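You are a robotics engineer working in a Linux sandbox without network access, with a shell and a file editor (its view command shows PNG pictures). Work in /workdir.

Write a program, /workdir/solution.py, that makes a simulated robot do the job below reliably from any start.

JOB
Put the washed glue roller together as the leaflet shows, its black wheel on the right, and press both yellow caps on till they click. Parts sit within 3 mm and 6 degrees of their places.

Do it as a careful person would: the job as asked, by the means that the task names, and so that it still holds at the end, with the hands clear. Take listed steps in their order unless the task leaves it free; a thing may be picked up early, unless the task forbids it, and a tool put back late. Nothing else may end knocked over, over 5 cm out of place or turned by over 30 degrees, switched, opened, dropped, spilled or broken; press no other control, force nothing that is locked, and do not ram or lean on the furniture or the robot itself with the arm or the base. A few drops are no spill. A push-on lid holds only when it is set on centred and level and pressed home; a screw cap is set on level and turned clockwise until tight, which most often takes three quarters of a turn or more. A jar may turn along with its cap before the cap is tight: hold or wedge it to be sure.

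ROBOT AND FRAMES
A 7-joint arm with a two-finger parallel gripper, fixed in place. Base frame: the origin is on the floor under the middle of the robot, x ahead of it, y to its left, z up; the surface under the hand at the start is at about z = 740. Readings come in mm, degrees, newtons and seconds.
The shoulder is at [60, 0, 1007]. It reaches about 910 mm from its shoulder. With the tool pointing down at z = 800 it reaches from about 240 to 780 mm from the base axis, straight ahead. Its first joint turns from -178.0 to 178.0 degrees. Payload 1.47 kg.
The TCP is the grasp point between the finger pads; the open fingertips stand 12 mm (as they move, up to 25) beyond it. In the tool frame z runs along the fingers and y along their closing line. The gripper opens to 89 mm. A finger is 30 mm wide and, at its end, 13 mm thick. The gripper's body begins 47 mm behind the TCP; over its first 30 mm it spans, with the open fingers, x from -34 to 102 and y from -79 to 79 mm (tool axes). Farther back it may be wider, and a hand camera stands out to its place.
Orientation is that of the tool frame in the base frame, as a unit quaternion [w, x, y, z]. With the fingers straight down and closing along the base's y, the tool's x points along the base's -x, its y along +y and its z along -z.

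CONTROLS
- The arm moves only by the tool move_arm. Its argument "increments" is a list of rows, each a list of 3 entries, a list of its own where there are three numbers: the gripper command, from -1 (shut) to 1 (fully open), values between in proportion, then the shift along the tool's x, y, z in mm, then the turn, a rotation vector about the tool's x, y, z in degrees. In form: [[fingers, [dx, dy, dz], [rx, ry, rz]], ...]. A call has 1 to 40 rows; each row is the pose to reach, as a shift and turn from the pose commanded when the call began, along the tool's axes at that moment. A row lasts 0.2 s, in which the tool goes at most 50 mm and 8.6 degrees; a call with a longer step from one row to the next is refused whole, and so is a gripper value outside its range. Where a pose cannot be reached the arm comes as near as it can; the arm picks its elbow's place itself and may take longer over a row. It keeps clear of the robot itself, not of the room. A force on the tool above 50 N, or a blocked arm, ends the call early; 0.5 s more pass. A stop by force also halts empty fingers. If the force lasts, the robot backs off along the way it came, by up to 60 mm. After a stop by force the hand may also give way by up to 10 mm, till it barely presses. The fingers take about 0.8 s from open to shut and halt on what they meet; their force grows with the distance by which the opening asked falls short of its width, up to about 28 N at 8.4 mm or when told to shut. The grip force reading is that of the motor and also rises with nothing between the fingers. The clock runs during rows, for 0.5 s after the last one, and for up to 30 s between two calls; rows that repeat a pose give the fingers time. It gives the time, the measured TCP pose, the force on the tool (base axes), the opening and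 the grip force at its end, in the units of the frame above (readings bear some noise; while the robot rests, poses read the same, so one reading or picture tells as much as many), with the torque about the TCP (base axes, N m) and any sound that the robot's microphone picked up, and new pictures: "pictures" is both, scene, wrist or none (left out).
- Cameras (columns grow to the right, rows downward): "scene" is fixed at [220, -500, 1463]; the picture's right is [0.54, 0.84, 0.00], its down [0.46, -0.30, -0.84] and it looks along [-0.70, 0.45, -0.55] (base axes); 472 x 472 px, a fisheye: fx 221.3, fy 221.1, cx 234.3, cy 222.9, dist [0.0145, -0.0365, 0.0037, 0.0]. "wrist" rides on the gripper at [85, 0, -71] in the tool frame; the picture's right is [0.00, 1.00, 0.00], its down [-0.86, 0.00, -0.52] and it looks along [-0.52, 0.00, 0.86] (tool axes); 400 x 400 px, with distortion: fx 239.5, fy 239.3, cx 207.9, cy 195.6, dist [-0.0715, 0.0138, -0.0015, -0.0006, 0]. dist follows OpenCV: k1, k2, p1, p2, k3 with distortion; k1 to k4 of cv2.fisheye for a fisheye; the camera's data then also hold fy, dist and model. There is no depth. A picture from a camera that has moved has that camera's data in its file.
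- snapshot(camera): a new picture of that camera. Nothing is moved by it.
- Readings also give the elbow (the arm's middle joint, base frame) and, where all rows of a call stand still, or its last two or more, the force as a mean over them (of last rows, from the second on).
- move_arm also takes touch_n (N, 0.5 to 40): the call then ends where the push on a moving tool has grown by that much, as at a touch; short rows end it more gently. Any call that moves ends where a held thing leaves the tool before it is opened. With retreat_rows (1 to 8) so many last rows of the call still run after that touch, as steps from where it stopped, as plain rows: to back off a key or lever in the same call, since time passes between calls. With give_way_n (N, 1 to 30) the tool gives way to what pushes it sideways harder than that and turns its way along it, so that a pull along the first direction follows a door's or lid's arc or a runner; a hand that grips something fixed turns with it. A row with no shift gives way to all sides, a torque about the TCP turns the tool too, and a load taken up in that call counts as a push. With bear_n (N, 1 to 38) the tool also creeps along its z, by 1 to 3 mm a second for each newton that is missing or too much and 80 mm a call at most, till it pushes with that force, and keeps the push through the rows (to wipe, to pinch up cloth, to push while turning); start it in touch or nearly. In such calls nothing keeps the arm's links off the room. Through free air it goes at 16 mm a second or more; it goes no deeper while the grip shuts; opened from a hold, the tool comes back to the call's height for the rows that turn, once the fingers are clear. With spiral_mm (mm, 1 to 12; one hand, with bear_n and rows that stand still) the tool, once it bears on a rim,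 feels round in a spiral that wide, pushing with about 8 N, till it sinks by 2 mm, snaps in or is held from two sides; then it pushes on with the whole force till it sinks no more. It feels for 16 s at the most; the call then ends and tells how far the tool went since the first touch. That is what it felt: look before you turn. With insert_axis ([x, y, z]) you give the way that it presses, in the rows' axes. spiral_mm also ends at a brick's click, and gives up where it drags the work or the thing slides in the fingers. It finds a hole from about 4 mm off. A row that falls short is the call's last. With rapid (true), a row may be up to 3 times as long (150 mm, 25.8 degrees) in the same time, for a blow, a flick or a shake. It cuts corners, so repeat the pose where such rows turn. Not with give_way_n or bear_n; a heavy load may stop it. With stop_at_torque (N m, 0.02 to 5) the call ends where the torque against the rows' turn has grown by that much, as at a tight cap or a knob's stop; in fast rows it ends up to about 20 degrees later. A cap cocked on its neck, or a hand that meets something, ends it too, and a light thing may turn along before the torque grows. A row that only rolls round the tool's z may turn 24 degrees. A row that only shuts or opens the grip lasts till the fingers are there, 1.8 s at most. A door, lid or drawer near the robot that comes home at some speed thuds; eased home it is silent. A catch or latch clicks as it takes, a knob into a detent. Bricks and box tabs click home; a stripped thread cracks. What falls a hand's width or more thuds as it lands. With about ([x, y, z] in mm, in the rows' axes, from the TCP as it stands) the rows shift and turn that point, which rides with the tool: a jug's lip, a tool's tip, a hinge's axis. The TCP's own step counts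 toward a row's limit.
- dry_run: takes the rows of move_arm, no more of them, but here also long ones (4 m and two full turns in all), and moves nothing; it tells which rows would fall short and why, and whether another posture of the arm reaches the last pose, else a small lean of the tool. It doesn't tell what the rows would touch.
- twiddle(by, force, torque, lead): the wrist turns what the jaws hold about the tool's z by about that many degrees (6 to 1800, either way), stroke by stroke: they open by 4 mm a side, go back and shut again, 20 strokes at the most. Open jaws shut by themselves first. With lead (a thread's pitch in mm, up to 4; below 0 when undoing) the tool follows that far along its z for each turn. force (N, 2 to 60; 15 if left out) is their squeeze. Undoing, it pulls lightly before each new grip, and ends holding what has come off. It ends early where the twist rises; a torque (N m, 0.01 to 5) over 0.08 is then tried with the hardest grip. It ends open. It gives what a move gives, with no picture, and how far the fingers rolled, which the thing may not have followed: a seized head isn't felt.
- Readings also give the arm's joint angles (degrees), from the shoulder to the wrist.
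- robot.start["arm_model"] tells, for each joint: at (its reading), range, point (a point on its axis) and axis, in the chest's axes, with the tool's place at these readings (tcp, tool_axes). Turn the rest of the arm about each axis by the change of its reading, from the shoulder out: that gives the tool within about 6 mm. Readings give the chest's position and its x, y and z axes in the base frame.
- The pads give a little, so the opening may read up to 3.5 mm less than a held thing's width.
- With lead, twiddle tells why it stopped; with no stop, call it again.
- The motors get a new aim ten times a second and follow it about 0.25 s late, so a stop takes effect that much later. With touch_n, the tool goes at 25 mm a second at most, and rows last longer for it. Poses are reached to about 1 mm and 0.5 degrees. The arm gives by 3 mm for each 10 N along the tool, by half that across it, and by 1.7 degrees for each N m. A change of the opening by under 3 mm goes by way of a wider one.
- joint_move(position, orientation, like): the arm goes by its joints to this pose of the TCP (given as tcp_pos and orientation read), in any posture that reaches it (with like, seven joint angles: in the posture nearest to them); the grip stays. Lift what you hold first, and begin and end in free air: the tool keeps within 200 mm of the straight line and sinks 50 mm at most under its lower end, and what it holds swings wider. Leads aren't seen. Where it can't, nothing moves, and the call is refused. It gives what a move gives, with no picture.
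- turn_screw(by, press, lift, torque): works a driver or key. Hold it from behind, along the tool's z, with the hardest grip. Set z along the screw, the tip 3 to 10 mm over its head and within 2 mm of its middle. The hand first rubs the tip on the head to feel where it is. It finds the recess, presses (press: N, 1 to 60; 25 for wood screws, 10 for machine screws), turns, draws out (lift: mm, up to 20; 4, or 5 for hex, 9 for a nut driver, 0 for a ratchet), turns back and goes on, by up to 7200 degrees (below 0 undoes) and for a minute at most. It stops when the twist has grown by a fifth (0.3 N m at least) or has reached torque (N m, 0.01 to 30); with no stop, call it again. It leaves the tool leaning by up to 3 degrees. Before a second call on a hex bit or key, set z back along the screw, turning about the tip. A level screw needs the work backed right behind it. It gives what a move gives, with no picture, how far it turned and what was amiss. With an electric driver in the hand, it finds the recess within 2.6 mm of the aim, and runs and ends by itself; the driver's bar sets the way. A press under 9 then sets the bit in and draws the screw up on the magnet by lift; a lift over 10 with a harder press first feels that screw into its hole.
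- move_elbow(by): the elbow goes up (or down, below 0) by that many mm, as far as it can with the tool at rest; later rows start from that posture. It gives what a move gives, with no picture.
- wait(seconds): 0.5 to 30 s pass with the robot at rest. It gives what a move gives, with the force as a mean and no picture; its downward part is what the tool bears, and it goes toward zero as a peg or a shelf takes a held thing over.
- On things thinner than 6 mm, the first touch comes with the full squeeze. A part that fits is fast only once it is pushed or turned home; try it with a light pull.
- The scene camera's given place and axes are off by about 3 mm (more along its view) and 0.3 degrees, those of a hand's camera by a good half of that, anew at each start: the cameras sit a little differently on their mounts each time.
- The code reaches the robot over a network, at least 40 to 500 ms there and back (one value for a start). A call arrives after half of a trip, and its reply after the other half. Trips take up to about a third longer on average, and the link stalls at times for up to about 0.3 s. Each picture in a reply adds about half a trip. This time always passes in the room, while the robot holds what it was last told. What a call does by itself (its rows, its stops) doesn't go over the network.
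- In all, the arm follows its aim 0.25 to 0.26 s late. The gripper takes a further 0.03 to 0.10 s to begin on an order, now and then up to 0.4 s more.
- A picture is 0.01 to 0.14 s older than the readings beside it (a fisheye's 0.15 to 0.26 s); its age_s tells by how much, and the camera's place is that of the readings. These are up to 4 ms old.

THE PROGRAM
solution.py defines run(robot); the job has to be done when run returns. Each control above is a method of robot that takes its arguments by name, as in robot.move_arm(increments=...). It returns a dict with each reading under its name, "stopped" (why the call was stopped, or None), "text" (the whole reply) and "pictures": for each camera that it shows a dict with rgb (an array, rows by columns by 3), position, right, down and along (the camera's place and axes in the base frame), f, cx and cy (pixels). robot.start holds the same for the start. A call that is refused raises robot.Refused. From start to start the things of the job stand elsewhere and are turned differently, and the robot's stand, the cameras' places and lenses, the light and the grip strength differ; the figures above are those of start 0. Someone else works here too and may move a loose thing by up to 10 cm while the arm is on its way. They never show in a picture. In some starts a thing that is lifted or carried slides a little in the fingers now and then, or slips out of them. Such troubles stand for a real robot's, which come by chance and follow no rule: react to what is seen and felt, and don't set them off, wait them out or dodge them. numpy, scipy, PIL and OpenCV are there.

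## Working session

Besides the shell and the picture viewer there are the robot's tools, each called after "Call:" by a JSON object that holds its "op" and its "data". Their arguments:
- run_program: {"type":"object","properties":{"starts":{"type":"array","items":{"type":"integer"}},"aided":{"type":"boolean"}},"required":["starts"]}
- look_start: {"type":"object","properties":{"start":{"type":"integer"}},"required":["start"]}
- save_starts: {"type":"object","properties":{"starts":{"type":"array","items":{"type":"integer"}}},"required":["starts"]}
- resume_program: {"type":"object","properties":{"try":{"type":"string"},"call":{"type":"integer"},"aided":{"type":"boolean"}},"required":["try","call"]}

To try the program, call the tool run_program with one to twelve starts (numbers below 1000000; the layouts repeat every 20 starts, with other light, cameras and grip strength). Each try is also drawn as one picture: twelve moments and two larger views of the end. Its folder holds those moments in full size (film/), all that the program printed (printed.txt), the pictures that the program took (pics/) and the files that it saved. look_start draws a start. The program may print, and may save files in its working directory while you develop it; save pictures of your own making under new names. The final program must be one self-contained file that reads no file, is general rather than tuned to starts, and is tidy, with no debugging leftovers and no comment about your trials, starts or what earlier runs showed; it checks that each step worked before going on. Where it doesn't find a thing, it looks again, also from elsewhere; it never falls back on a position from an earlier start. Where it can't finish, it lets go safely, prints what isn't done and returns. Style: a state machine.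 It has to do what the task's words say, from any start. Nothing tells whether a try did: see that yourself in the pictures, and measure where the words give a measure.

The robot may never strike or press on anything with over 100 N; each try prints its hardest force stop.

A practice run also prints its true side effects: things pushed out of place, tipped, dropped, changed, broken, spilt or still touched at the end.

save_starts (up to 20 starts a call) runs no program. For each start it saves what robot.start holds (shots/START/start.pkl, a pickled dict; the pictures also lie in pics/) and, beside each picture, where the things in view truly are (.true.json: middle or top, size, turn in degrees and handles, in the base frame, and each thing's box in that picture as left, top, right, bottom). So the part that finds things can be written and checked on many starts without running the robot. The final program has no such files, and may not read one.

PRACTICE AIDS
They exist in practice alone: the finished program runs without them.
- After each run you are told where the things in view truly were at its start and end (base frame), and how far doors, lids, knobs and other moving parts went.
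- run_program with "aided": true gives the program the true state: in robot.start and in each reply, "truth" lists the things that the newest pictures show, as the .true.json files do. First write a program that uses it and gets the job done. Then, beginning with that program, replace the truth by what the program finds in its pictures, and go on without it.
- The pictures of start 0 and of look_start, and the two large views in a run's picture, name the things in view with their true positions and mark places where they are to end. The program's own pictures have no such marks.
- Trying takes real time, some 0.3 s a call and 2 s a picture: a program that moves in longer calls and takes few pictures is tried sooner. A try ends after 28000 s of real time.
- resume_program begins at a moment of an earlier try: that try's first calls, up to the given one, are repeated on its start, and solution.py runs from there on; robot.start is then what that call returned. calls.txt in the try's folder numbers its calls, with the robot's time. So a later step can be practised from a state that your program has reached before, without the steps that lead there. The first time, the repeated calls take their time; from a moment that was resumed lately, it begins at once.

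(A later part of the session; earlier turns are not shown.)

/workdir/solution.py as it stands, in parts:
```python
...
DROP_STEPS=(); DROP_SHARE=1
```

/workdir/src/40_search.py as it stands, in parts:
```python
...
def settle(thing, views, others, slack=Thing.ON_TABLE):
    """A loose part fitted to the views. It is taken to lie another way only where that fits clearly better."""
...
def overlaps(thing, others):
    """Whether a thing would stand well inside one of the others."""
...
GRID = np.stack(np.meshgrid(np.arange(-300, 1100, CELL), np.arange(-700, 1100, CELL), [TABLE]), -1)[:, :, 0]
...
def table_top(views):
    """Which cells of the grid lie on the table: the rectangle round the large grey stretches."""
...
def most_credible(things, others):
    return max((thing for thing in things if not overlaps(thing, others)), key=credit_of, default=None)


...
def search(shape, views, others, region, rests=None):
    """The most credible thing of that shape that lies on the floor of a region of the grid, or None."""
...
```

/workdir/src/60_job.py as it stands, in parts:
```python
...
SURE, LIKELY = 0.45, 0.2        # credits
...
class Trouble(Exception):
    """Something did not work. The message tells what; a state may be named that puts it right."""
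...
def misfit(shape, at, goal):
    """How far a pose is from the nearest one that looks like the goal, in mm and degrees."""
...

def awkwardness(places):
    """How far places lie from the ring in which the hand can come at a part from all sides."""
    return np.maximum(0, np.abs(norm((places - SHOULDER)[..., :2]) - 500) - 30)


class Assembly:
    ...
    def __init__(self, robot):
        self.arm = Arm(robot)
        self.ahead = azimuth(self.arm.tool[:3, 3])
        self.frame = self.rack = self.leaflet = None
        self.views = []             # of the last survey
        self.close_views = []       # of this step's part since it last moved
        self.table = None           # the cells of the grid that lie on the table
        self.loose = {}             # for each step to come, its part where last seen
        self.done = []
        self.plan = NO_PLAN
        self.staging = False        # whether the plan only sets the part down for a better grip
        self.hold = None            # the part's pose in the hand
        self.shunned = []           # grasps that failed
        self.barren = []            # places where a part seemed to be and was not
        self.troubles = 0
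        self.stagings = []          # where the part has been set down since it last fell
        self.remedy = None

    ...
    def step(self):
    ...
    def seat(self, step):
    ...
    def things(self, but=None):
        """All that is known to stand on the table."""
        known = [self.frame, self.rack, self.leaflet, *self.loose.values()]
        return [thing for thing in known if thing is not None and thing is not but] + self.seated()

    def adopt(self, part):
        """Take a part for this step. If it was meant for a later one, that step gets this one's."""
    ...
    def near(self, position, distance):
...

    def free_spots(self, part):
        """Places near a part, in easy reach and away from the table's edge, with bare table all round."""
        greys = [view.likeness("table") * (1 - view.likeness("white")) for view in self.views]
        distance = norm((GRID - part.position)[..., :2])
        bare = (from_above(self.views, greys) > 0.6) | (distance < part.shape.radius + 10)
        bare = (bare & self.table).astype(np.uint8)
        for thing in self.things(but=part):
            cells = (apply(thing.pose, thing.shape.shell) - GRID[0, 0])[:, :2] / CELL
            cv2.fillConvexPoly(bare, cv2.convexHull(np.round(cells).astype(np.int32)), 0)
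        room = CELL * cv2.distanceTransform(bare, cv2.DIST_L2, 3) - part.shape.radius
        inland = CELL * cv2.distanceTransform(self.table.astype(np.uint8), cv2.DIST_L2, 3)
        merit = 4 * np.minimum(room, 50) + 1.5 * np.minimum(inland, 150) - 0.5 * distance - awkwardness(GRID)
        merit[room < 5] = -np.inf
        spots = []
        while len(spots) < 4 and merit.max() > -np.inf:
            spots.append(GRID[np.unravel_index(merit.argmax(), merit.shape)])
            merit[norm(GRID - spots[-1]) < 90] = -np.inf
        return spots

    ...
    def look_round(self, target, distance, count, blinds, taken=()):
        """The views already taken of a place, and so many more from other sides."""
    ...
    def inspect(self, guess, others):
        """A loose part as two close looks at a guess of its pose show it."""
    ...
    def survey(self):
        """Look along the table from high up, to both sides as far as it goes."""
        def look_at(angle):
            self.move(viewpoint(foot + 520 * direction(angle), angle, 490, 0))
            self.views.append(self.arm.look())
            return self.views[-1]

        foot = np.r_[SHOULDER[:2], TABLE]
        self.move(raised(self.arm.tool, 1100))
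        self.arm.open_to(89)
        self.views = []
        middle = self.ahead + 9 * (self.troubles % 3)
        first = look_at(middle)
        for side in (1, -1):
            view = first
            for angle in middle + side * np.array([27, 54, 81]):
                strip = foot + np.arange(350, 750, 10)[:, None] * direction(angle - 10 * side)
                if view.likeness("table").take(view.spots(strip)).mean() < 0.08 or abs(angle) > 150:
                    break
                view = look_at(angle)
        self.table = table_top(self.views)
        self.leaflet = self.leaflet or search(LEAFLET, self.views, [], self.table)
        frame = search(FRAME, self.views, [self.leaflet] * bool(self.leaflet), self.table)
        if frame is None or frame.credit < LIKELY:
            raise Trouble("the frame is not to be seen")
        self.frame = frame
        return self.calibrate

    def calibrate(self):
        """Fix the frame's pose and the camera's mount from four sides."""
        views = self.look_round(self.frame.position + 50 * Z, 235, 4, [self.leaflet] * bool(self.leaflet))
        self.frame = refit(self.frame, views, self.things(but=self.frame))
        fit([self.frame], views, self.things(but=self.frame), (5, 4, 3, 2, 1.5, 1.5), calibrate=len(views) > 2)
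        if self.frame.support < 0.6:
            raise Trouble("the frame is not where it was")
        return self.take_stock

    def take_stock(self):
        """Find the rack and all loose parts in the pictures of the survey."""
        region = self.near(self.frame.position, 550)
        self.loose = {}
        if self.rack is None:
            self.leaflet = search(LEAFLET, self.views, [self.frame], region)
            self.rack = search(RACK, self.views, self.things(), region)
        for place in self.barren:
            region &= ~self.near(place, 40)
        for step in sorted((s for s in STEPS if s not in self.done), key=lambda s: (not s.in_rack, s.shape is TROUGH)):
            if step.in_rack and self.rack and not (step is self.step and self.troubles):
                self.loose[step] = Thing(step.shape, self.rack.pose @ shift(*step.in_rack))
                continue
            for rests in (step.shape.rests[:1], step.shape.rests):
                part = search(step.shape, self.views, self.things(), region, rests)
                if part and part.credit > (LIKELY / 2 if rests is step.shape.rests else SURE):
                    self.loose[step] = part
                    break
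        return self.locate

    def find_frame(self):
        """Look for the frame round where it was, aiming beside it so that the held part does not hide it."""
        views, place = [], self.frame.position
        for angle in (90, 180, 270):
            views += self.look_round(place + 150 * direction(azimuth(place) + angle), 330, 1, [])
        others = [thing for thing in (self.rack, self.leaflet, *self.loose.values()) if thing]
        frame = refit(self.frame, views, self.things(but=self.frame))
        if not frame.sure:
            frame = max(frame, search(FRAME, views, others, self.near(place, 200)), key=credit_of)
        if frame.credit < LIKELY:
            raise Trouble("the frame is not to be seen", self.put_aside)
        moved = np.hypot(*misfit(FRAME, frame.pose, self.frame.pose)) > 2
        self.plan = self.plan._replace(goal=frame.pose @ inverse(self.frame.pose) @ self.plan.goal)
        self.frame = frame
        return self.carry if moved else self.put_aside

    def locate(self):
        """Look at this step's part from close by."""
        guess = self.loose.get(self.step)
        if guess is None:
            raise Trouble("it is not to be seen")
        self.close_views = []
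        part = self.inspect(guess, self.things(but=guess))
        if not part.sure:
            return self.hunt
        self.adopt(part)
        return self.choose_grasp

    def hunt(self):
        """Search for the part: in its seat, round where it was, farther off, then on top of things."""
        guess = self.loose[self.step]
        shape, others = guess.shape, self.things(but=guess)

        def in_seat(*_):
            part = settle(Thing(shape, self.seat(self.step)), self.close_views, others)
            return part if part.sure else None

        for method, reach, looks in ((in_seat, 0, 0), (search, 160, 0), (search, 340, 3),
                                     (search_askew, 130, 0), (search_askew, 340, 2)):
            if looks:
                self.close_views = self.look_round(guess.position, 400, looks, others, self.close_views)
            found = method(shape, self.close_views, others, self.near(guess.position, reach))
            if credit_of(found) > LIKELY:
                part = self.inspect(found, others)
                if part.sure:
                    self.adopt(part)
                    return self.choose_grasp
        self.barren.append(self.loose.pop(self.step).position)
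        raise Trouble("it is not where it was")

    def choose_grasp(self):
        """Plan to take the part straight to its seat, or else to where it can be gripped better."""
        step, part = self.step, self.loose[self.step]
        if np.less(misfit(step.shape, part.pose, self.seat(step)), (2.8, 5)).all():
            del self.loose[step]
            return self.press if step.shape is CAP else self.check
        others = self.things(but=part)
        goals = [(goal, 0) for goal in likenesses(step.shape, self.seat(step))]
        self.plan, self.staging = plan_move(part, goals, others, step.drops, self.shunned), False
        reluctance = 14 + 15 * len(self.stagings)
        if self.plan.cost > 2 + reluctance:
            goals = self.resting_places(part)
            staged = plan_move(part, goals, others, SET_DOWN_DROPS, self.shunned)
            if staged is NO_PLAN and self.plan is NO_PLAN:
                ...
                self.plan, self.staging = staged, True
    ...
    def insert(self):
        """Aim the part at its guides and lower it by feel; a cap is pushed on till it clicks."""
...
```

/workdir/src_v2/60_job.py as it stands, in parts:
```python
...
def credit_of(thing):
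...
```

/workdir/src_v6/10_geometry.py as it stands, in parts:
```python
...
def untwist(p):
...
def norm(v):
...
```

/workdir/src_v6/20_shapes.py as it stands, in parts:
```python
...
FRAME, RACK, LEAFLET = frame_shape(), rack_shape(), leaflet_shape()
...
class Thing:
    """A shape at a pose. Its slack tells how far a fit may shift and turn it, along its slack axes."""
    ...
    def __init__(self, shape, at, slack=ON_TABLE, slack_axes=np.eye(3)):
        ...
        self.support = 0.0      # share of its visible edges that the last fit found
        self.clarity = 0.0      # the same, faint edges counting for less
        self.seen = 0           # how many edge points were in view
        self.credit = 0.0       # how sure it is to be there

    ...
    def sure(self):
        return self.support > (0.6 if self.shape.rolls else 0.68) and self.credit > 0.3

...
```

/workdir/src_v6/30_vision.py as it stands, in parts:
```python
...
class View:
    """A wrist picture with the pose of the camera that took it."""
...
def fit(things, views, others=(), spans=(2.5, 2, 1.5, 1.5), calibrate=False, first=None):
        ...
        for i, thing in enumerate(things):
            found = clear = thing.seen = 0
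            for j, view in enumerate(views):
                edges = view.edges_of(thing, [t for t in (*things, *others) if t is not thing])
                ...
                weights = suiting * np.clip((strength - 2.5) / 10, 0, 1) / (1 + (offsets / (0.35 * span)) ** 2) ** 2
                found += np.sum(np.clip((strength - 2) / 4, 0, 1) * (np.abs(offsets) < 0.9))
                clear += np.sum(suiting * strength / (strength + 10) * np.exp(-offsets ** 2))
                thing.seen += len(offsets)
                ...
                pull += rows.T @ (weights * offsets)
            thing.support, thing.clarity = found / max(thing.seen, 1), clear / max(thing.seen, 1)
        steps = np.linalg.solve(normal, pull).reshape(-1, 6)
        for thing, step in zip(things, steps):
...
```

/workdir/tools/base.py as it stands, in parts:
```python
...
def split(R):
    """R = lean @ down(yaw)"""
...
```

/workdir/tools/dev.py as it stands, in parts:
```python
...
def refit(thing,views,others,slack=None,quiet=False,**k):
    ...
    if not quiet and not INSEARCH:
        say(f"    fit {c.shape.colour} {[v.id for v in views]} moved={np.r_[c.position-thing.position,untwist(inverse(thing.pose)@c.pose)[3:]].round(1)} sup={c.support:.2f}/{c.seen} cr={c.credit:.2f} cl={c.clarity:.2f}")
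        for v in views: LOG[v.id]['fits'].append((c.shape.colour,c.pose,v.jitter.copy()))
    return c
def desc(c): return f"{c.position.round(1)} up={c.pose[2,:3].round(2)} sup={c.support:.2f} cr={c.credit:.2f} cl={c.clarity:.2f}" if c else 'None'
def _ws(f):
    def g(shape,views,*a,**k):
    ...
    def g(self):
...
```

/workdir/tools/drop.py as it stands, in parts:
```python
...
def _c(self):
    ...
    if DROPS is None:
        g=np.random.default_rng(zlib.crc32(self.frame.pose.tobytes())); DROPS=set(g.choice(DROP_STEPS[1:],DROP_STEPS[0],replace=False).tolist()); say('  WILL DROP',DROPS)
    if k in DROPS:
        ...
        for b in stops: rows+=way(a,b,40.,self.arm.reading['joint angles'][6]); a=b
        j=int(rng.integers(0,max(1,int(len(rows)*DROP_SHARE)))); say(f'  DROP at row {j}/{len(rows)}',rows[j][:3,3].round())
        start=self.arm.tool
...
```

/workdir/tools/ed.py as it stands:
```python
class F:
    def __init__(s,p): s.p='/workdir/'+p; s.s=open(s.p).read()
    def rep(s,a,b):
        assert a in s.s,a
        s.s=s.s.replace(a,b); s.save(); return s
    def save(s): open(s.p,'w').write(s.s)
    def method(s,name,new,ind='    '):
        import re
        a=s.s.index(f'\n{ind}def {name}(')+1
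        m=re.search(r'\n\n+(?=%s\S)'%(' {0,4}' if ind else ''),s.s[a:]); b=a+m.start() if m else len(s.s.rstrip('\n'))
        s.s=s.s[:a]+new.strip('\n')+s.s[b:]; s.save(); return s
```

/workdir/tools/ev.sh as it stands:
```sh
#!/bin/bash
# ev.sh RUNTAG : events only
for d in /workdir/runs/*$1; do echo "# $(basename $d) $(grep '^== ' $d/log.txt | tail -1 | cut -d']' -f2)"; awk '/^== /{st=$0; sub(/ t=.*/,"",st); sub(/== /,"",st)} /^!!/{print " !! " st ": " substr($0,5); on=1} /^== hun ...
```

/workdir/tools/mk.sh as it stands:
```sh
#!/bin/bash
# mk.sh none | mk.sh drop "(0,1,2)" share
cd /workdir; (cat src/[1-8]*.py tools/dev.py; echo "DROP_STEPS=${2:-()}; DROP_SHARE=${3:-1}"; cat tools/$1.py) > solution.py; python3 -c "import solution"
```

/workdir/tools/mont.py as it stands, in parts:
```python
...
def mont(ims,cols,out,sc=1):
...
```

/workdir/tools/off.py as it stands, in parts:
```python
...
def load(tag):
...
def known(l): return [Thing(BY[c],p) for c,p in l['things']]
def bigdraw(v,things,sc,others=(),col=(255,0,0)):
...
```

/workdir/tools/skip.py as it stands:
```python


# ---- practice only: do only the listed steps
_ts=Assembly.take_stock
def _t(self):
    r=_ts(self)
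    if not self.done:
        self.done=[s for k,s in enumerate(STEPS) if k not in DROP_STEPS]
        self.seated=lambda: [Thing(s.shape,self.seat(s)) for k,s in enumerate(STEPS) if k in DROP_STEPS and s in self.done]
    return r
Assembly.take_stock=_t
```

```bash
cd /workdir && python3 - <<'E'
import sys; sys.path.insert(0,'tools')
from ed import F
f=F('src/30_vision.py')
f.rep('''            found = clear = thing.seen = 0
''','''            found, counted, clear, thing.seen = np.zeros(2), np.array([1e-9, 4]), 0, 0
''')
f.rep('''                found += np.sum(np.clip((strength - 2) / 4, 0, 1) * (np.abs(offsets) < 0.9))
''','''                rarest = np.linalg.eigh(edges.normals.T @ edges.normals)[1][:, 0]
                counts = np.array([np.ones(len(offsets)), (edges.normals @ rarest) ** 2])
                found += counts @ (np.clip((strength - 2) / 4, 0, 1) * (np.abs(offsets) < 0.9))
                counted += counts.sum(1)
''')
f.rep('''            thing.support, thing.clarity = found / max(thing.seen, 1), clear / max(thing.seen, 1)
''','''            (thing.support, thing.crosswise), thing.clarity = found / counted, clear / max(thing.seen, 1)
''')
f=F('src/20_shapes.py')
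f.rep('''        self.clarity = 0.0      # the same, faint edges counting for less
''','''        self.clarity = 0.0      # the same, faint edges counting for less
        self.crosswise = 0.0    # the same for those that run across the rest; a mere line in the room has none
''')
f.rep('''(0.6 if self.shape.rolls else 0.68) and self.credit > 0.3''','''(0.6 if self.shape.rolls else 0.68) and self.crosswise > 0.5 and self.credit > 0.3''')
f=F('src/40_search.py')
f.rep('''    return max((thing for thing in things if not overlaps(thing, others)), key=credit_of, default=None)
''','''    possible = [thing for thing in things if thing.crosswise > 0.15 and not overlaps(thing, others)]
    return max(possible, key=credit_of, default=None)
''')
f=F('tools/dev.py')
f.rep('''sup={c.support:.2f} cr={c.credit:.2f} cl={c.clarity:.2f}" if c else''','''sup={c.support:.2f} cr={c.credit:.2f} cl={c.clarity:.2f} x={c.crosswise:.2f}" if c else''')
f.rep('''cr={c.credit:.2f} cl={c.clarity:.2f}")''','''cr={c.credit:.2f} cl={c.clarity:.2f} x={c.crosswise:.2f}")''')
E
cat > tools/t61.py <<'E'
exec(open('/workdir/tools/off.py').read())
import re
def desc(c): return f"{untwist(c.pose).round(0)} sup={c.support:.2f}/{c.seen} cr={c.credit:.2f} x={c.crosswise:.2f}" if c else 'None'
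for tag in sys.argv[1:]:
  for d in sorted(glob.glob(f'/workdir/runs/{tag}')):
    L=pickle.load(open(d+'/log.pkl','rb')); txt=open(d+'/log.txt').read()
    n=len(re.findall('look #',txt.split('== calibrate')[0]))
    mount=L[min(n+5,len(L)-1)]['mount']; vs=[View(l['pic'],l['tcp'],l['opening'],mount.copy()) for l in L[:n]]
    th=known(L[n+4]); table=table_top(vs); t0=time.process_time()
    frame=[t for t in th if t.shape is FRAME]
    own=search(LEAFLET,vs,frame,table&(norm((GRID-frame[0].position)[...,:2])<550))
    o=search(LEAFLET,vs,frame+[own],table)
    print(d[-12:],n,'own',desc(own),'| other',desc(o),f'{time.process_time()-t0:.0f}s')
    if len(sys.argv)==2:
        mont([bigdraw(v,[t for t in (own,o) if t],1,col=(0,255,0)).copy() for v in vs],3,'/workdir/out/a.png',1)
E
export OMP_NUM_THREADS=1 OPENBLAS_NUM_THREADS=1; python3 tools/t61.py '032_*' '031_*'; python3 tools/t61.py 032_start141
```

```text
032_start141 6 own [565. 205. 740. -23.  24. -91.] sup=0.83/197 cr=0.59 x=0.92 | other [ 591. -750.  740.  -24.   23.  -88.] sup=0.99/86 cr=0.74 x=0.84 1s
032_start151 5 own [546. 517. 740. -29.  10. -39.] sup=0.89/125 cr=0.79 x=0.57 | other [1004.  166.  740.  -14.   36. -133.] sup=0.49/51 cr=0.10 x=0.27 3s
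032_start221 5 own [567. 205. 740. -23.  24. -91.] sup=0.83/200 cr=0.56 x=0.92 | other [ 591. -751.  740.  -24.   24.  -88.] sup=1.00/89 cr=0.74 x=0.87 1s
032_start231 4 own [546. 517. 740. -29.  10. -39.] sup=0.94/127 cr=0.83 x=0.79 | other [1011.  177.  740.  -15.   35. -130.] sup=0.48/54 cr=0.15 x=0.20 2s
031_start101 6 own [568. 205. 740. -23.  24. -91.] sup=0.71/195 cr=0.65 x=0.66 | other [ 592. -751.  740.  -24.   23.  -88.] sup=1.00/84 cr=0.71 x=0.87 2s
031_start141 6 own [565. 205. 740. -23.  24. -91.] sup=0.83/196 cr=0.59 x=0.92 | other [ 591. -750.  740.  -24.   23.  -88.] sup=0.98/85 cr=0.72 x=0.81 1s
031_start161 5 own [569. 205. 740. -23.  24. -91.] sup=0.75/199 cr=0.58 x=0.83 | other [ 593. -751.  740.  -24.   24.  -88.] sup=1.00/39 cr=0.60 x=0.76 2s
031_start181 6 own [566. 207. 740. -23.  24. -91.] sup=0.72/194 cr=0.56 x=0.68 | other [ 590. -750.  740.  -23.   24.  -88.] sup=1.00/83 cr=0.71 x=0.86 1s
031_start221 5 own [567. 205. 740. -23.  24. -91.] sup=0.83/199 cr=0.57 x=0.92 | other [ 591. -751.  740.  -24.   24.  -88.] sup=1.00/89 cr=0.71 x=0.87 1s
/031_start81 5 own [575. 208. 740. -23.  24. -91.] sup=0.81/202 cr=0.44 x=0.88 | other [ 591. -752.  740.  -23.   24.  -88.] sup=0.99/78 cr=0.67 x=0.81 2s
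032_start141 6 own [565. 205. 740. -23.  24. -91.] sup=0.83/197 cr=0.59 x=0.92 | other [ 591. -750.  740.  -24.   23.  -88.] sup=0.99/86 cr=0.74 x=0.84 1s
```

View /workdir/out/a.png

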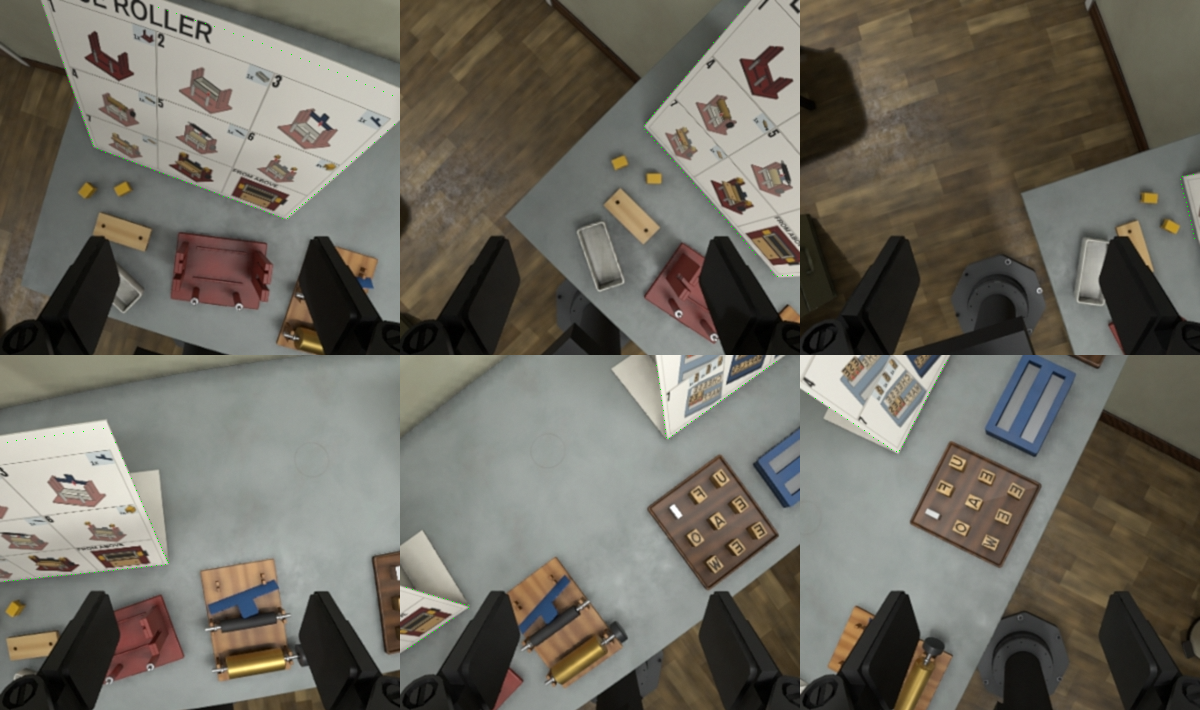

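```bash
cd /workdir && python3 - <<'E'
import sys; sys.path.insert(0,'tools')
from ed import F
f=F('src/60_job.py')
f.rep('''        self.frame = self.rack = self.leaflet = None
''','''        self.frame = self.rack = None
        self.leaflets = []
''')
f.rep("known = [self.frame, self.rack, self.leaflet, *self.loose.values()]","known = [self.frame, self.rack, *self.leaflets, *self.loose.values()]")
f.rep('''        self.leaflet = self.leaflet or search(LEAFLET, self.views, [], self.table)
        frame = search(FRAME, self.views, [self.leaflet] * bool(self.leaflet), self.table)
''','''        if not self.leaflets:
            self.find_leaflets(self.table)
        frame = search(FRAME, self.views, self.leaflets, self.table)
''')
f.rep("235, 4, [self.leaflet] * bool(self.leaflet))","235, 4, self.leaflets)")
f.rep("            self.leaflet = search(LEAFLET, self.views, [self.frame], region)\n","            self.find_leaflets(region)\n")
f.rep("(self.rack, self.leaflet, *self.loose.values())","(self.rack, *self.leaflets, *self.loose.values())")
f.rep('''    def free_spots(self, part):''','''    def find_leaflets(self, region):
        """The leaflet that stands in a region, and that of any other work on the table."""
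        self.leaflets = []
        for where, least in ((region, 0), (self.table, 0.3)):
            leaflet = search(LEAFLET, self.views, self.things(), where)
            self.leaflets += [leaflet] * bool(credit_of(leaflet) > least)

    def free_spots(self, part):''')
f.rep('''        """Look at this step's part from close by."""''','''        """Look at this step's part from close by. Where it has just been set down, a faint sight of it will do."""''')
f.rep('''        if not part.sure:
            return self.hunt
''','''        as_left = self.stagings and lies_at(part, self.stagings[-1], 8, 10)
        if not (part.sure or as_left and part.credit > LIKELY):
            return self.hunt
''')
f.rep('''        if np.less(misfit(step.shape, part.pose, self.seat(step)), (2.8, 5)).all():''','''        if lies_at(part, self.seat(step), 2.8, 5):''')
f.rep('''def awkwardness(places):''','''def lies_at(part, goal, mm, degrees):
    return np.less(misfit(part.shape, part.pose, goal), (mm, degrees)).all()


def awkwardness(places):''')
f.method('hunt','''
    def hunt(self):
        """Search for the part: in its seat, round where it was, farther off, then on top of things.

        If it is nowhere plain to see, the best faint sight of it near where it was is worth a try.
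        """
        guess = self.loose[self.step]
        shape, others, faint = guess.shape, self.things(but=guess), []

        def in_seat(*_):
            part = settle(Thing(shape, self.seat(self.step)), self.close_views, others)
            return part if part.sure else None

        for method, reach, looks in ((in_seat, 0, 0), (search, 160, 0), (search, 340, 3),
                                     (search_askew, 130, 0), (search_askew, 340, 2)):
            if looks:
                self.close_views = self.look_round(guess.position, 400, looks, others, self.close_views)
            found = method(shape, self.close_views, others, self.near(guess.position, reach))
            if credit_of(found) > LIKELY:
                part = self.inspect(found, others)
                if part.sure:
                    self.adopt(part)
                    return self.choose_grasp
                if min(part.support, part.crosswise) > 0.5 and norm(part.position - guess.position) < 200:
                    faint.append(part)
        if credit_of(max(faint, key=credit_of, default=None)) > 0.35:
            self.adopt(max(faint, key=credit_of))
            return self.choose_grasp
        self.barren.append(self.loose.pop(self.step).position)
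        raise Trouble("it is not where it was")
''')
E
grep -n "leaflet\b" src/60_job.py tools/dev.py; awk 'length>120{print FILENAME": "FNR}' src/*.py; tools/mk.sh none
```

```text
src/60_job.py:5:# A step of the leaflet: the part's seat in the frame, its place in the rack, the heights above the seat
src/60_job.py:112:        """The leaflet that stands in a region, and that of any other work on the table."""
src/60_job.py:115:            leaflet = search(LEAFLET, self.views, self.things(), where)
src/60_job.py:116:            self.leaflets += [leaflet] * bool(credit_of(leaflet) > least)
```

Call:
{"op": "run_program", "data": {"starts": [141], "aided": true}}

```text
start 141: the program ran to its end; ended at 550 s after 322 calls; force stops 0; side effects: none; picture: runs/033_start141/film.png
truly, at the start (base frame, mm): roller frame middle [416.0, 96.0, 793.0], turned -80.0 degrees; glue trough middle [335.0, 295.0, 754.0], turned -117.0 degrees; glue wiper middle [458.0, -143.0, 765.0], turned -79.0 degrees; brass roller middle [344.0, -149.0, 778.0], turned -90.0 degrees; rubber roller middle [424.0, -140.0, 774.0], turned -90.0 degrees; feed shelf middle [433.0, 305.0, 745.0], turned -90.0 degrees; bearing cap middle [492.0, 397.0, 750.0], turned 66.0 degrees; bearing cap middle [517.0, 327.0, 750.0], turned 44.0 degrees; roller leaflet middle [664.0, 200.0, 873.0], turned -93.0 degrees
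truly, at the end (base frame, mm): roller frame middle [416.0, 96.0, 793.0], turned -80.0 degrees; glue trough middle [430.0, 97.0, 766.0], turned -80.0 degrees; glue wiper middle [454.0, 103.0, 814.0], turned -80.0 degrees; brass roller middle [431.0, 89.0, 796.0], turned -80.0 degrees; rubber roller middle [429.0, 99.0, 828.0], turned -80.0 degrees; feed shelf middle [375.0, 88.0, 811.0], turned -80.0 degrees; bearing cap middle [416.0, 169.0, 849.0], turned 100.0 degrees; bearing cap middle [442.0, 27.0, 849.0], turned -80.0 degrees; roller leaflet middle [664.0, 200.0, 873.0], turned -93.0 degrees
trough: it slipped out of the fingers
shelf: it slipped out of the fingers
The glue roller is put together.
```

```bash
cd /workdir && tools/ev.sh 033_start141; cat > tools/dropskip.py <<'E'


# ---- practice only: only the trough, which falls once during the carry
E
python3 - <<'E'
d=open('/workdir/tools/drop.py').read(); s=open('/workdir/tools/skip.py').read()
d=d.replace("set(g.choice(DROP_STEPS[1:],DROP_STEPS[0],replace=False).tolist())","set(DROP_STEPS)")
d=d.replace("j=int(rng.integers(0,max(1,int(len(rows)*DROP_SHARE))))","j=int(rng.integers(int(len(rows)*DROP_SHARE),len(rows)))")
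open('/workdir/tools/dropskip.py','w').write(s+d)
E
tools/mk.sh dropskip "(0,)" 0.4
```

```text
# 033_start141  t=547.1 cpu=50
 !! carry [trough]: ('it slipped out of the fingers')
 inspect #16 [336. 290.5 754.] up=[-0. 0. -1.] sup=0.13 cr=0.12 cl=0.08 x=0.04 TRUE ([330, 293, 754], 0)
 search grey -> [329.8 292.7 754.3] up=[-0. -0. 1.] sup=0.99 cr=0.96 cl=0.51 x=0.98 1s
 inspect #18 [329.9 292.7 755.1] up=[-0. -0.01 1.] sup=0.99 cr=0.97 cl=0.51 x=0.99 TRUE ([330, 293, 754], 0)
 plan w=56+20 lean=12/12 drop=0 cost=4.9 staging=False at=[330. 294. 779.] goalup=[0. -0. 1.]
 search blue -> [458. -142.6 766.2] up=[-0. 0.74 0.67] sup=0.96 cr=0.93 cl=0.63 x=0.92 3s
 inspect #34 [457.9 -142.8 766.2] up=[-0. 0.74 0.67] sup=0.90 cr=0.87 cl=0.59 x=0.91 TRUE ([458, -143, 765], 51)
 plan w=32+20 lean=24/24 drop=0 cost=9.9 staging=False at=[454. -144. 799.] goalup=[-0. 0. 1.]
 !! carry [shelf]: ('it slipped out of the fingers')
 inspect #94 [421.8 240.1 744.8] up=[-0. 0. 1.] sup=0.21 cr=0.10 cl=0.10 x=0.25 TRUE ([423, 244, 745], 0)
 search beech -> [422.9 243.9 745.1] up=[-0. -0. 1.] sup=0.90 cr=0.86 cl=0.58 x=0.96 0s
 inspect #96 [423.1 243.6 745.3] up=[-0. -0. 1.] sup=0.97 cr=0.93 cl=0.62 x=0.97 TRUE ([423, 244, 745], 0)
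 plan w=48+20 lean=6/6 drop=2 cost=0.9 staging=False at=[424. 244. 767.] goalup=[0. -0. 1.]
```

Call:
{"op": "run_program", "data": {"starts": [140,142,143,144,145,146,147,148,149,150], "aided": true}}

```text
start 140: the program ran to its end; ended at 113 s after 57 calls; force stops 0; side effects: none; picture: runs/034_start140/film.png
truly, at the start (base frame, mm): roller frame middle [237.0, 458.0, 793.0], turned -79.0 degrees; glue trough middle [17.0, 522.0, 754.0], turned -16.0 degrees; glue wiper middle [451.0, 324.0, 774.0], turned -45.0 degrees; brass roller middle [348.0, 208.0, 778.0], turned -45.0 degrees; rubber roller middle [399.0, 271.0, 774.0], turned -45.0 degrees; feed shelf middle [104.0, 681.0, 745.0], turned 80.0 degrees; bearing cap middle [219.0, 644.0, 750.0], turned 38.0 degrees; roller leaflet middle [485.0, 595.0, 873.0], turned -45.0 degrees
truly, at the end (base frame, mm): roller frame middle [237.0, 458.0, 793.0], turned -79.0 degrees; glue trough middle [251.0, 461.0, 766.0], turned -79.0 degrees; glue wiper middle [451.0, 324.0, 774.0], turned -45.0 degrees; brass roller middle [348.0, 208.0, 778.0], turned -45.0 degrees; rubber roller middle [399.0, 271.0, 774.0], turned -45.0 degrees; feed shelf middle [104.0, 681.0, 745.0], turned 80.0 degrees; bearing cap middle [219.0, 644.0, 750.0], turned 38.0 degrees; roller leaflet middle [485.0, 595.0, 873.0], turned -45.0 degrees
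trough: it slipped out of the fingers
The glue roller is put together.

start 142: the program ran to its end; ended at 400 s after 150 calls; force stops 0; side effects: none; picture: runs/034_start142/film.png
truly, at the start (base frame, mm): roller frame middle [355.0, 400.0, 793.0], turned 29.0 degrees; glue trough middle [175.0, 481.0, 754.0], turned -72.0 degrees; glue wiper middle [622.0, 286.0, 774.0], turned -53.0 degrees; brass roller middle [525.0, 173.0, 778.0], turned -45.0 degrees; rubber roller middle [575.0, 236.0, 774.0], turned -45.0 degrees; feed shelf middle [339.0, 627.0, 745.0], turned -38.0 degrees; bearing cap middle [267.0, 564.0, 750.0], turned 97.0 degrees; bearing cap middle [230.0, 686.0, 750.0], turned -158.0 degrees; roller leaflet middle [632.0, 586.0, 873.0], turned -54.0 degrees
truly, at the end (base frame, mm): roller frame middle [355.0, 400.0, 793.0], turned 29.0 degrees; glue trough middle [348.0, 412.0, 766.0], turned -151.0 degrees; glue wiper middle [622.0, 286.0, 774.0], turned -53.0 degrees; brass roller middle [525.0, 173.0, 778.0], turned -45.0 degrees; rubber roller middle [575.0, 236.0, 774.0], turned -45.0 degrees; feed shelf middle [339.0, 627.0, 745.0], turned -38.0 degrees; bearing cap middle [267.0, 564.0, 750.0], turned 97.0 degrees; roller leaflet middle [632.0, 586.0, 873.0], turned -54.0 degrees
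trough: it slipped out of the fingers
trough: it is not where it was
trough: the fingers did not close on it
The glue roller is put together.

start 143: the program ran to its end; ended at 233 s after 121 calls; force stops 0; side effects: none; picture: runs/034_start143/film.png
truly, at the start (base frame, mm): roller frame middle [357.0, 379.0, 793.0], turned 147.0 degrees; glue trough middle [234.0, 505.0, 754.0], turned -137.0 degrees; glue wiper middle [593.0, 324.0, 774.0], turned -45.0 degrees; brass roller middle [490.0, 208.0, 778.0], turned -45.0 degrees; rubber roller middle [540.0, 271.0, 774.0], turned -45.0 degrees; feed shelf middle [484.0, 478.0, 745.0], turned -39.0 degrees; bearing cap middle [201.0, 598.0, 750.0], turned 2.0 degrees; bearing cap middle [353.0, 550.0, 750.0], turned 27.0 degrees
truly, at the end (base frame, mm): roller frame middle [357.0, 379.0, 793.0], turned 147.0 degrees; glue trough middle [349.0, 368.0, 766.0], turned 147.0 degrees; glue wiper middle [593.0, 324.0, 774.0], turned -45.0 degrees; brass roller middle [490.0, 208.0, 778.0], turned -45.0 degrees; rubber roller middle [540.0, 271.0, 774.0], turned -45.0 degrees; feed shelf middle [484.0, 478.0, 745.0], turned -39.0 degrees; bearing cap middle [201.0, 598.0, 750.0], turned 2.0 degrees; bearing cap middle [353.0, 550.0, 750.0], turned 27.0 degrees
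trough: it slipped out of the fingers
The glue roller is put together.

start 144: the program ran to its end; ended at 292 s after 141 calls; force stops 0; side effects: none; picture: runs/034_start144/film.png
truly, at the start (base frame, mm): roller frame middle [428.0, 67.0, 793.0], turned -83.0 degrees; glue trough middle [368.0, 325.0, 754.0], turned 163.0 degrees; glue wiper middle [498.0, -190.0, 774.0], turned -90.0 degrees; brass roller middle [344.0, -199.0, 778.0], turned -90.0 degrees; rubber roller middle [424.0, -190.0, 774.0], turned -90.0 degrees; feed shelf middle [512.0, 362.0, 745.0], turned -117.0 degrees; bearing cap middle [473.0, 265.0, 750.0], turned 29.0 degrees; bearing cap middle [539.0, 215.0, 750.0], turned 28.0 degrees; roller leaflet middle [705.0, 17.0, 873.0], turned -96.0 degrees
truly, at the end (base frame, mm): roller frame middle [428.0, 67.0, 793.0], turned -83.0 degrees; glue trough middle [442.0, 68.0, 766.0], turned -82.0 degrees; glue wiper middle [498.0, -190.0, 774.0], turned -90.0 degrees; brass roller middle [344.0, -199.0, 778.0], turned -90.0 degrees; rubber roller middle [424.0, -190.0, 774.0], turned -90.0 degrees; feed shelf middle [512.0, 362.0, 745.0], turned -117.0 degrees; bearing cap middle [475.0, 254.0, 750.0], turned 32.0 degrees; bearing cap middle [539.0, 215.0, 750.0], turned 28.0 degrees; roller leaflet middle [705.0, 17.0, 873.0], turned -96.0 degrees
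trough: it is not where it was
trough: it slipped out of the fingers
trough: the hand met something on its way
The glue roller is put together.

start 145: the program ran to its end; ended at 317 s after 141 calls; force stops 0; side effects: none; picture: runs/034_start145/film.png
truly, at the start (base frame, mm): roller frame middle [389.0, -26.0, 793.0], turned -97.0 degrees; glue trough middle [336.0, 273.0, 754.0], turned 69.0 degrees; glue wiper middle [498.0, -240.0, 774.0], turned -90.0 degrees; brass roller middle [344.0, -249.0, 778.0], turned -90.0 degrees; rubber roller middle [424.0, -240.0, 774.0], turned -90.0 degrees; feed shelf middle [507.0, 288.0, 745.0], turned -85.0 degrees; bearing cap middle [439.0, 217.0, 750.0], turned -69.0 degrees; bearing cap middle [467.0, 143.0, 750.0], turned -132.0 degrees; roller leaflet middle [686.0, 55.0, 873.0], turned -93.0 degrees
truly, at the end (base frame, mm): roller frame middle [389.0, -26.0, 793.0], turned -97.0 degrees; glue trough middle [402.0, -26.0, 766.0], turned 83.0 degrees; glue wiper middle [498.0, -240.0, 774.0], turned -90.0 degrees; brass roller middle [344.0, -249.0, 778.0], turned -90.0 degrees; rubber roller middle [424.0, -240.0, 774.0], turned -90.0 degrees; feed shelf middle [507.0, 288.0, 745.0], turned -85.0 degrees; bearing cap middle [439.0, 217.0, 750.0], turned -69.0 degrees; bearing cap middle [467.0, 143.0, 750.0], turned -132.0 degrees; roller leaflet middle [686.0, 55.0, 873.0], turned -93.0 degrees
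trough: it is not where it was
trough: it slipped out of the fingers
The glue roller is put together.

start 146: the program ran to its end; ended at 142 s after 83 calls; force stops 0; side effects: none; picture: runs/034_start146/film.png
truly, at the start (base frame, mm): roller frame middle [522.0, 122.0, 793.0], turned -2.0 degrees; glue trough middle [471.0, 378.0, 754.0], turned -77.0 degrees; glue wiper middle [606.0, -87.0, 774.0], turned -92.0 degrees; brass roller middle [494.0, -99.0, 778.0], turned -90.0 degrees; rubber roller middle [574.0, -90.0, 774.0], turned -90.0 degrees; feed shelf middle [604.0, 416.0, 745.0], turned -102.0 degrees; bearing cap middle [755.0, 434.0, 750.0], turned -49.0 degrees; bearing cap middle [571.0, 254.0, 750.0], turned 128.0 degrees; letter w block middle [484.0, -409.0, 757.0], turned -88.0 degrees; letter o block middle [548.0, -409.0, 757.0], turned -90.0 degrees; letter e block middle [484.0, -465.0, 757.0], turned -87.0 degrees; metal spacer middle [612.0, -409.0, 755.0], turned -90.0 degrees; letter a block middle [548.0, -465.0, 757.0], turned -90.0 degrees
truly, at the end (base frame, mm): roller frame middle [522.0, 122.0, 793.0], turned -2.0 degrees; glue trough middle [523.0, 136.0, 766.0], turned 178.0 degrees; glue wiper middle [606.0, -87.0, 774.0], turned -92.0 degrees; brass roller middle [494.0, -99.0, 778.0], turned -90.0 degrees; rubber roller middle [574.0, -90.0, 774.0], turned -90.0 degrees; feed shelf middle [604.0, 416.0, 745.0], turned -102.0 degrees; bearing cap middle [755.0, 434.0, 750.0], turned -49.0 degrees; bearing cap middle [571.0, 254.0, 750.0], turned 128.0 degrees
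trough: it slipped out of the fingers
The glue roller is put together.

start 147: the program ran to its end; ended at 252 s after 116 calls; force stops 0; side effects: none; picture: runs/034_start147/film.png
truly, at the start (base frame, mm): roller frame middle [307.0, 409.0, 793.0], turned -31.0 degrees; glue trough middle [85.0, 459.0, 754.0], turned -67.0 degrees; glue wiper middle [522.0, 253.0, 774.0], turned -45.0 degrees; brass roller middle [419.0, 138.0, 778.0], turned -45.0 degrees; rubber roller middle [469.0, 201.0, 774.0], turned -45.0 degrees; feed shelf middle [145.0, 536.0, 745.0], turned -46.0 degrees; bearing cap middle [198.0, 643.0, 750.0], turned 154.0 degrees; bearing cap middle [231.0, 704.0, 750.0], turned -152.0 degrees
truly, at the end (base frame, mm): roller frame middle [307.0, 409.0, 793.0], turned -31.0 degrees; glue trough middle [314.0, 421.0, 766.0], turned 149.0 degrees; glue wiper middle [522.0, 253.0, 774.0], turned -45.0 degrees; brass roller middle [419.0, 138.0, 778.0], turned -45.0 degrees; rubber roller middle [469.0, 201.0, 774.0], turned -45.0 degrees; feed shelf middle [145.0, 536.0, 745.0], turned -46.0 degrees; bearing cap middle [198.0, 643.0, 750.0], turned 154.0 degrees; bearing cap middle [231.0, 704.0, 750.0], turned -152.0 degrees; roller leaflet middle [534.0, 537.0, 873.0], turned -39.0 degrees
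trough: it slipped out of the fingers
The glue roller is put together.

start 148: the program ran to its end; ended at 382 s after 138 calls; force stops 0; side effects: none; picture: runs/034_start148/film.png
truly, at the start (base frame, mm): roller frame middle [278.0, 406.0, 793.0], turned -37.0 degrees; glue trough middle [33.0, 598.0, 754.0], turned 174.0 degrees; glue wiper middle [516.0, 314.0, 774.0], turned -58.0 degrees; brass roller middle [419.0, 208.0, 778.0], turned -45.0 degrees; rubber roller middle [469.0, 271.0, 774.0], turned -45.0 degrees; feed shelf middle [176.0, 533.0, 745.0], turned 34.0 degrees; bearing cap middle [127.0, 711.0, 750.0], turned -9.0 degrees; bearing cap middle [324.0, 629.0, 750.0], turned 56.0 degrees; roller leaflet middle [590.0, 526.0, 873.0], turned -28.0 degrees
truly, at the end (base frame, mm): roller frame middle [278.0, 406.0, 793.0], turned -37.0 degrees; glue trough middle [285.0, 418.0, 766.0], turned -37.0 degrees; glue wiper middle [516.0, 314.0, 774.0], turned -58.0 degrees; brass roller middle [419.0, 208.0, 778.0], turned -45.0 degrees; rubber roller middle [469.0, 271.0, 774.0], turned -45.0 degrees; feed shelf middle [176.0, 533.0, 745.0], turned 34.0 degrees; bearing cap middle [127.0, 711.0, 750.0], turned -9.0 degrees; bearing cap middle [324.0, 629.0, 750.0], turned 56.0 degrees; roller leaflet middle [590.0, 526.0, 873.0], turned -28.0 degrees
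trough: it slipped out of the fingers
The glue roller is put together.

start 149: the program ran to its end; ended at 320 s after 153 calls; force stops 0; side effects: none; picture: runs/034_start149/film.png
truly, at the start (base frame, mm): roller frame middle [332.0, 447.0, 793.0], turned -17.0 degrees; glue trough middle [16.0, 578.0, 754.0], turned 150.0 degrees; glue wiper middle [522.0, 324.0, 774.0], turned -45.0 degrees; brass roller middle [419.0, 208.0, 778.0], turned -45.0 degrees; rubber roller middle [469.0, 271.0, 774.0], turned -45.0 degrees; feed shelf middle [80.0, 649.0, 745.0], turned 139.0 degrees; bearing cap middle [246.0, 671.0, 750.0], turned -102.0 degrees; bearing cap middle [188.0, 513.0, 750.0], turned 89.0 degrees
truly, at the end (base frame, mm): roller frame middle [332.0, 447.0, 793.0], turned -17.0 degrees; glue trough middle [335.0, 460.0, 766.0], turned -17.0 degrees; glue wiper middle [522.0, 324.0, 774.0], turned -45.0 degrees; brass roller middle [419.0, 208.0, 778.0], turned -45.0 degrees; rubber roller middle [469.0, 271.0, 774.0], turned -45.0 degrees; feed shelf middle [80.0, 649.0, 745.0], turned 139.0 degrees; bearing cap middle [246.0, 671.0, 750.0], turned -102.0 degrees; bearing cap middle [156.0, 548.0, 750.0], turned 95.0 degrees; roller leaflet middle [571.0, 602.0, 873.0], turned -49.0 degrees
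trough: it slipped out of the fingers
trough: the hand met something on its way
trough: the hand met something on its way
trough: the hand met something on its way
trough: the hand met something on its way
trough: the hand met something on its way
The glue roller is put together.

start 150: the program ran to its end; ended at 157 s after 93 calls; force stops 0; side effects: none; picture: runs/034_start150/film.png
truly, at the start (base frame, mm): roller frame middle [285.0, 324.0, 793.0], turned 158.0 degrees; glue trough middle [92.0, 450.0, 754.0], turned 113.0 degrees; glue wiper middle [557.0, 218.0, 774.0], turned -45.0 degrees; brass roller middle [454.0, 102.0, 778.0], turned -45.0 degrees; rubber roller middle [505.0, 165.0, 774.0], turned -45.0 degrees; feed shelf middle [174.0, 556.0, 745.0], turned -161.0 degrees; bearing cap middle [317.0, 711.0, 750.0], turned -81.0 degrees; bearing cap middle [314.0, 504.0, 750.0], turned 27.0 degrees; roller leaflet middle [513.0, 536.0, 873.0], turned -48.0 degrees
truly, at the end (base frame, mm): roller frame middle [285.0, 324.0, 793.0], turned 158.0 degrees; glue trough middle [280.0, 312.0, 766.0], turned -21.0 degrees; glue wiper middle [557.0, 218.0, 774.0], turned -45.0 degrees; brass roller middle [454.0, 102.0, 778.0], turned -45.0 degrees; rubber roller middle [505.0, 165.0, 774.0], turned -45.0 degrees; feed shelf middle [174.0, 556.0, 745.0], turned -161.0 degrees; bearing cap middle [317.0, 711.0, 750.0], turned -81.0 degrees; bearing cap middle [314.0, 504.0, 750.0], turned 27.0 degrees; roller leaflet middle [513.0, 536.0, 873.0], turned -48.0 degrees
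trough: it slipped out of the fingers
The glue roller is put together.
```

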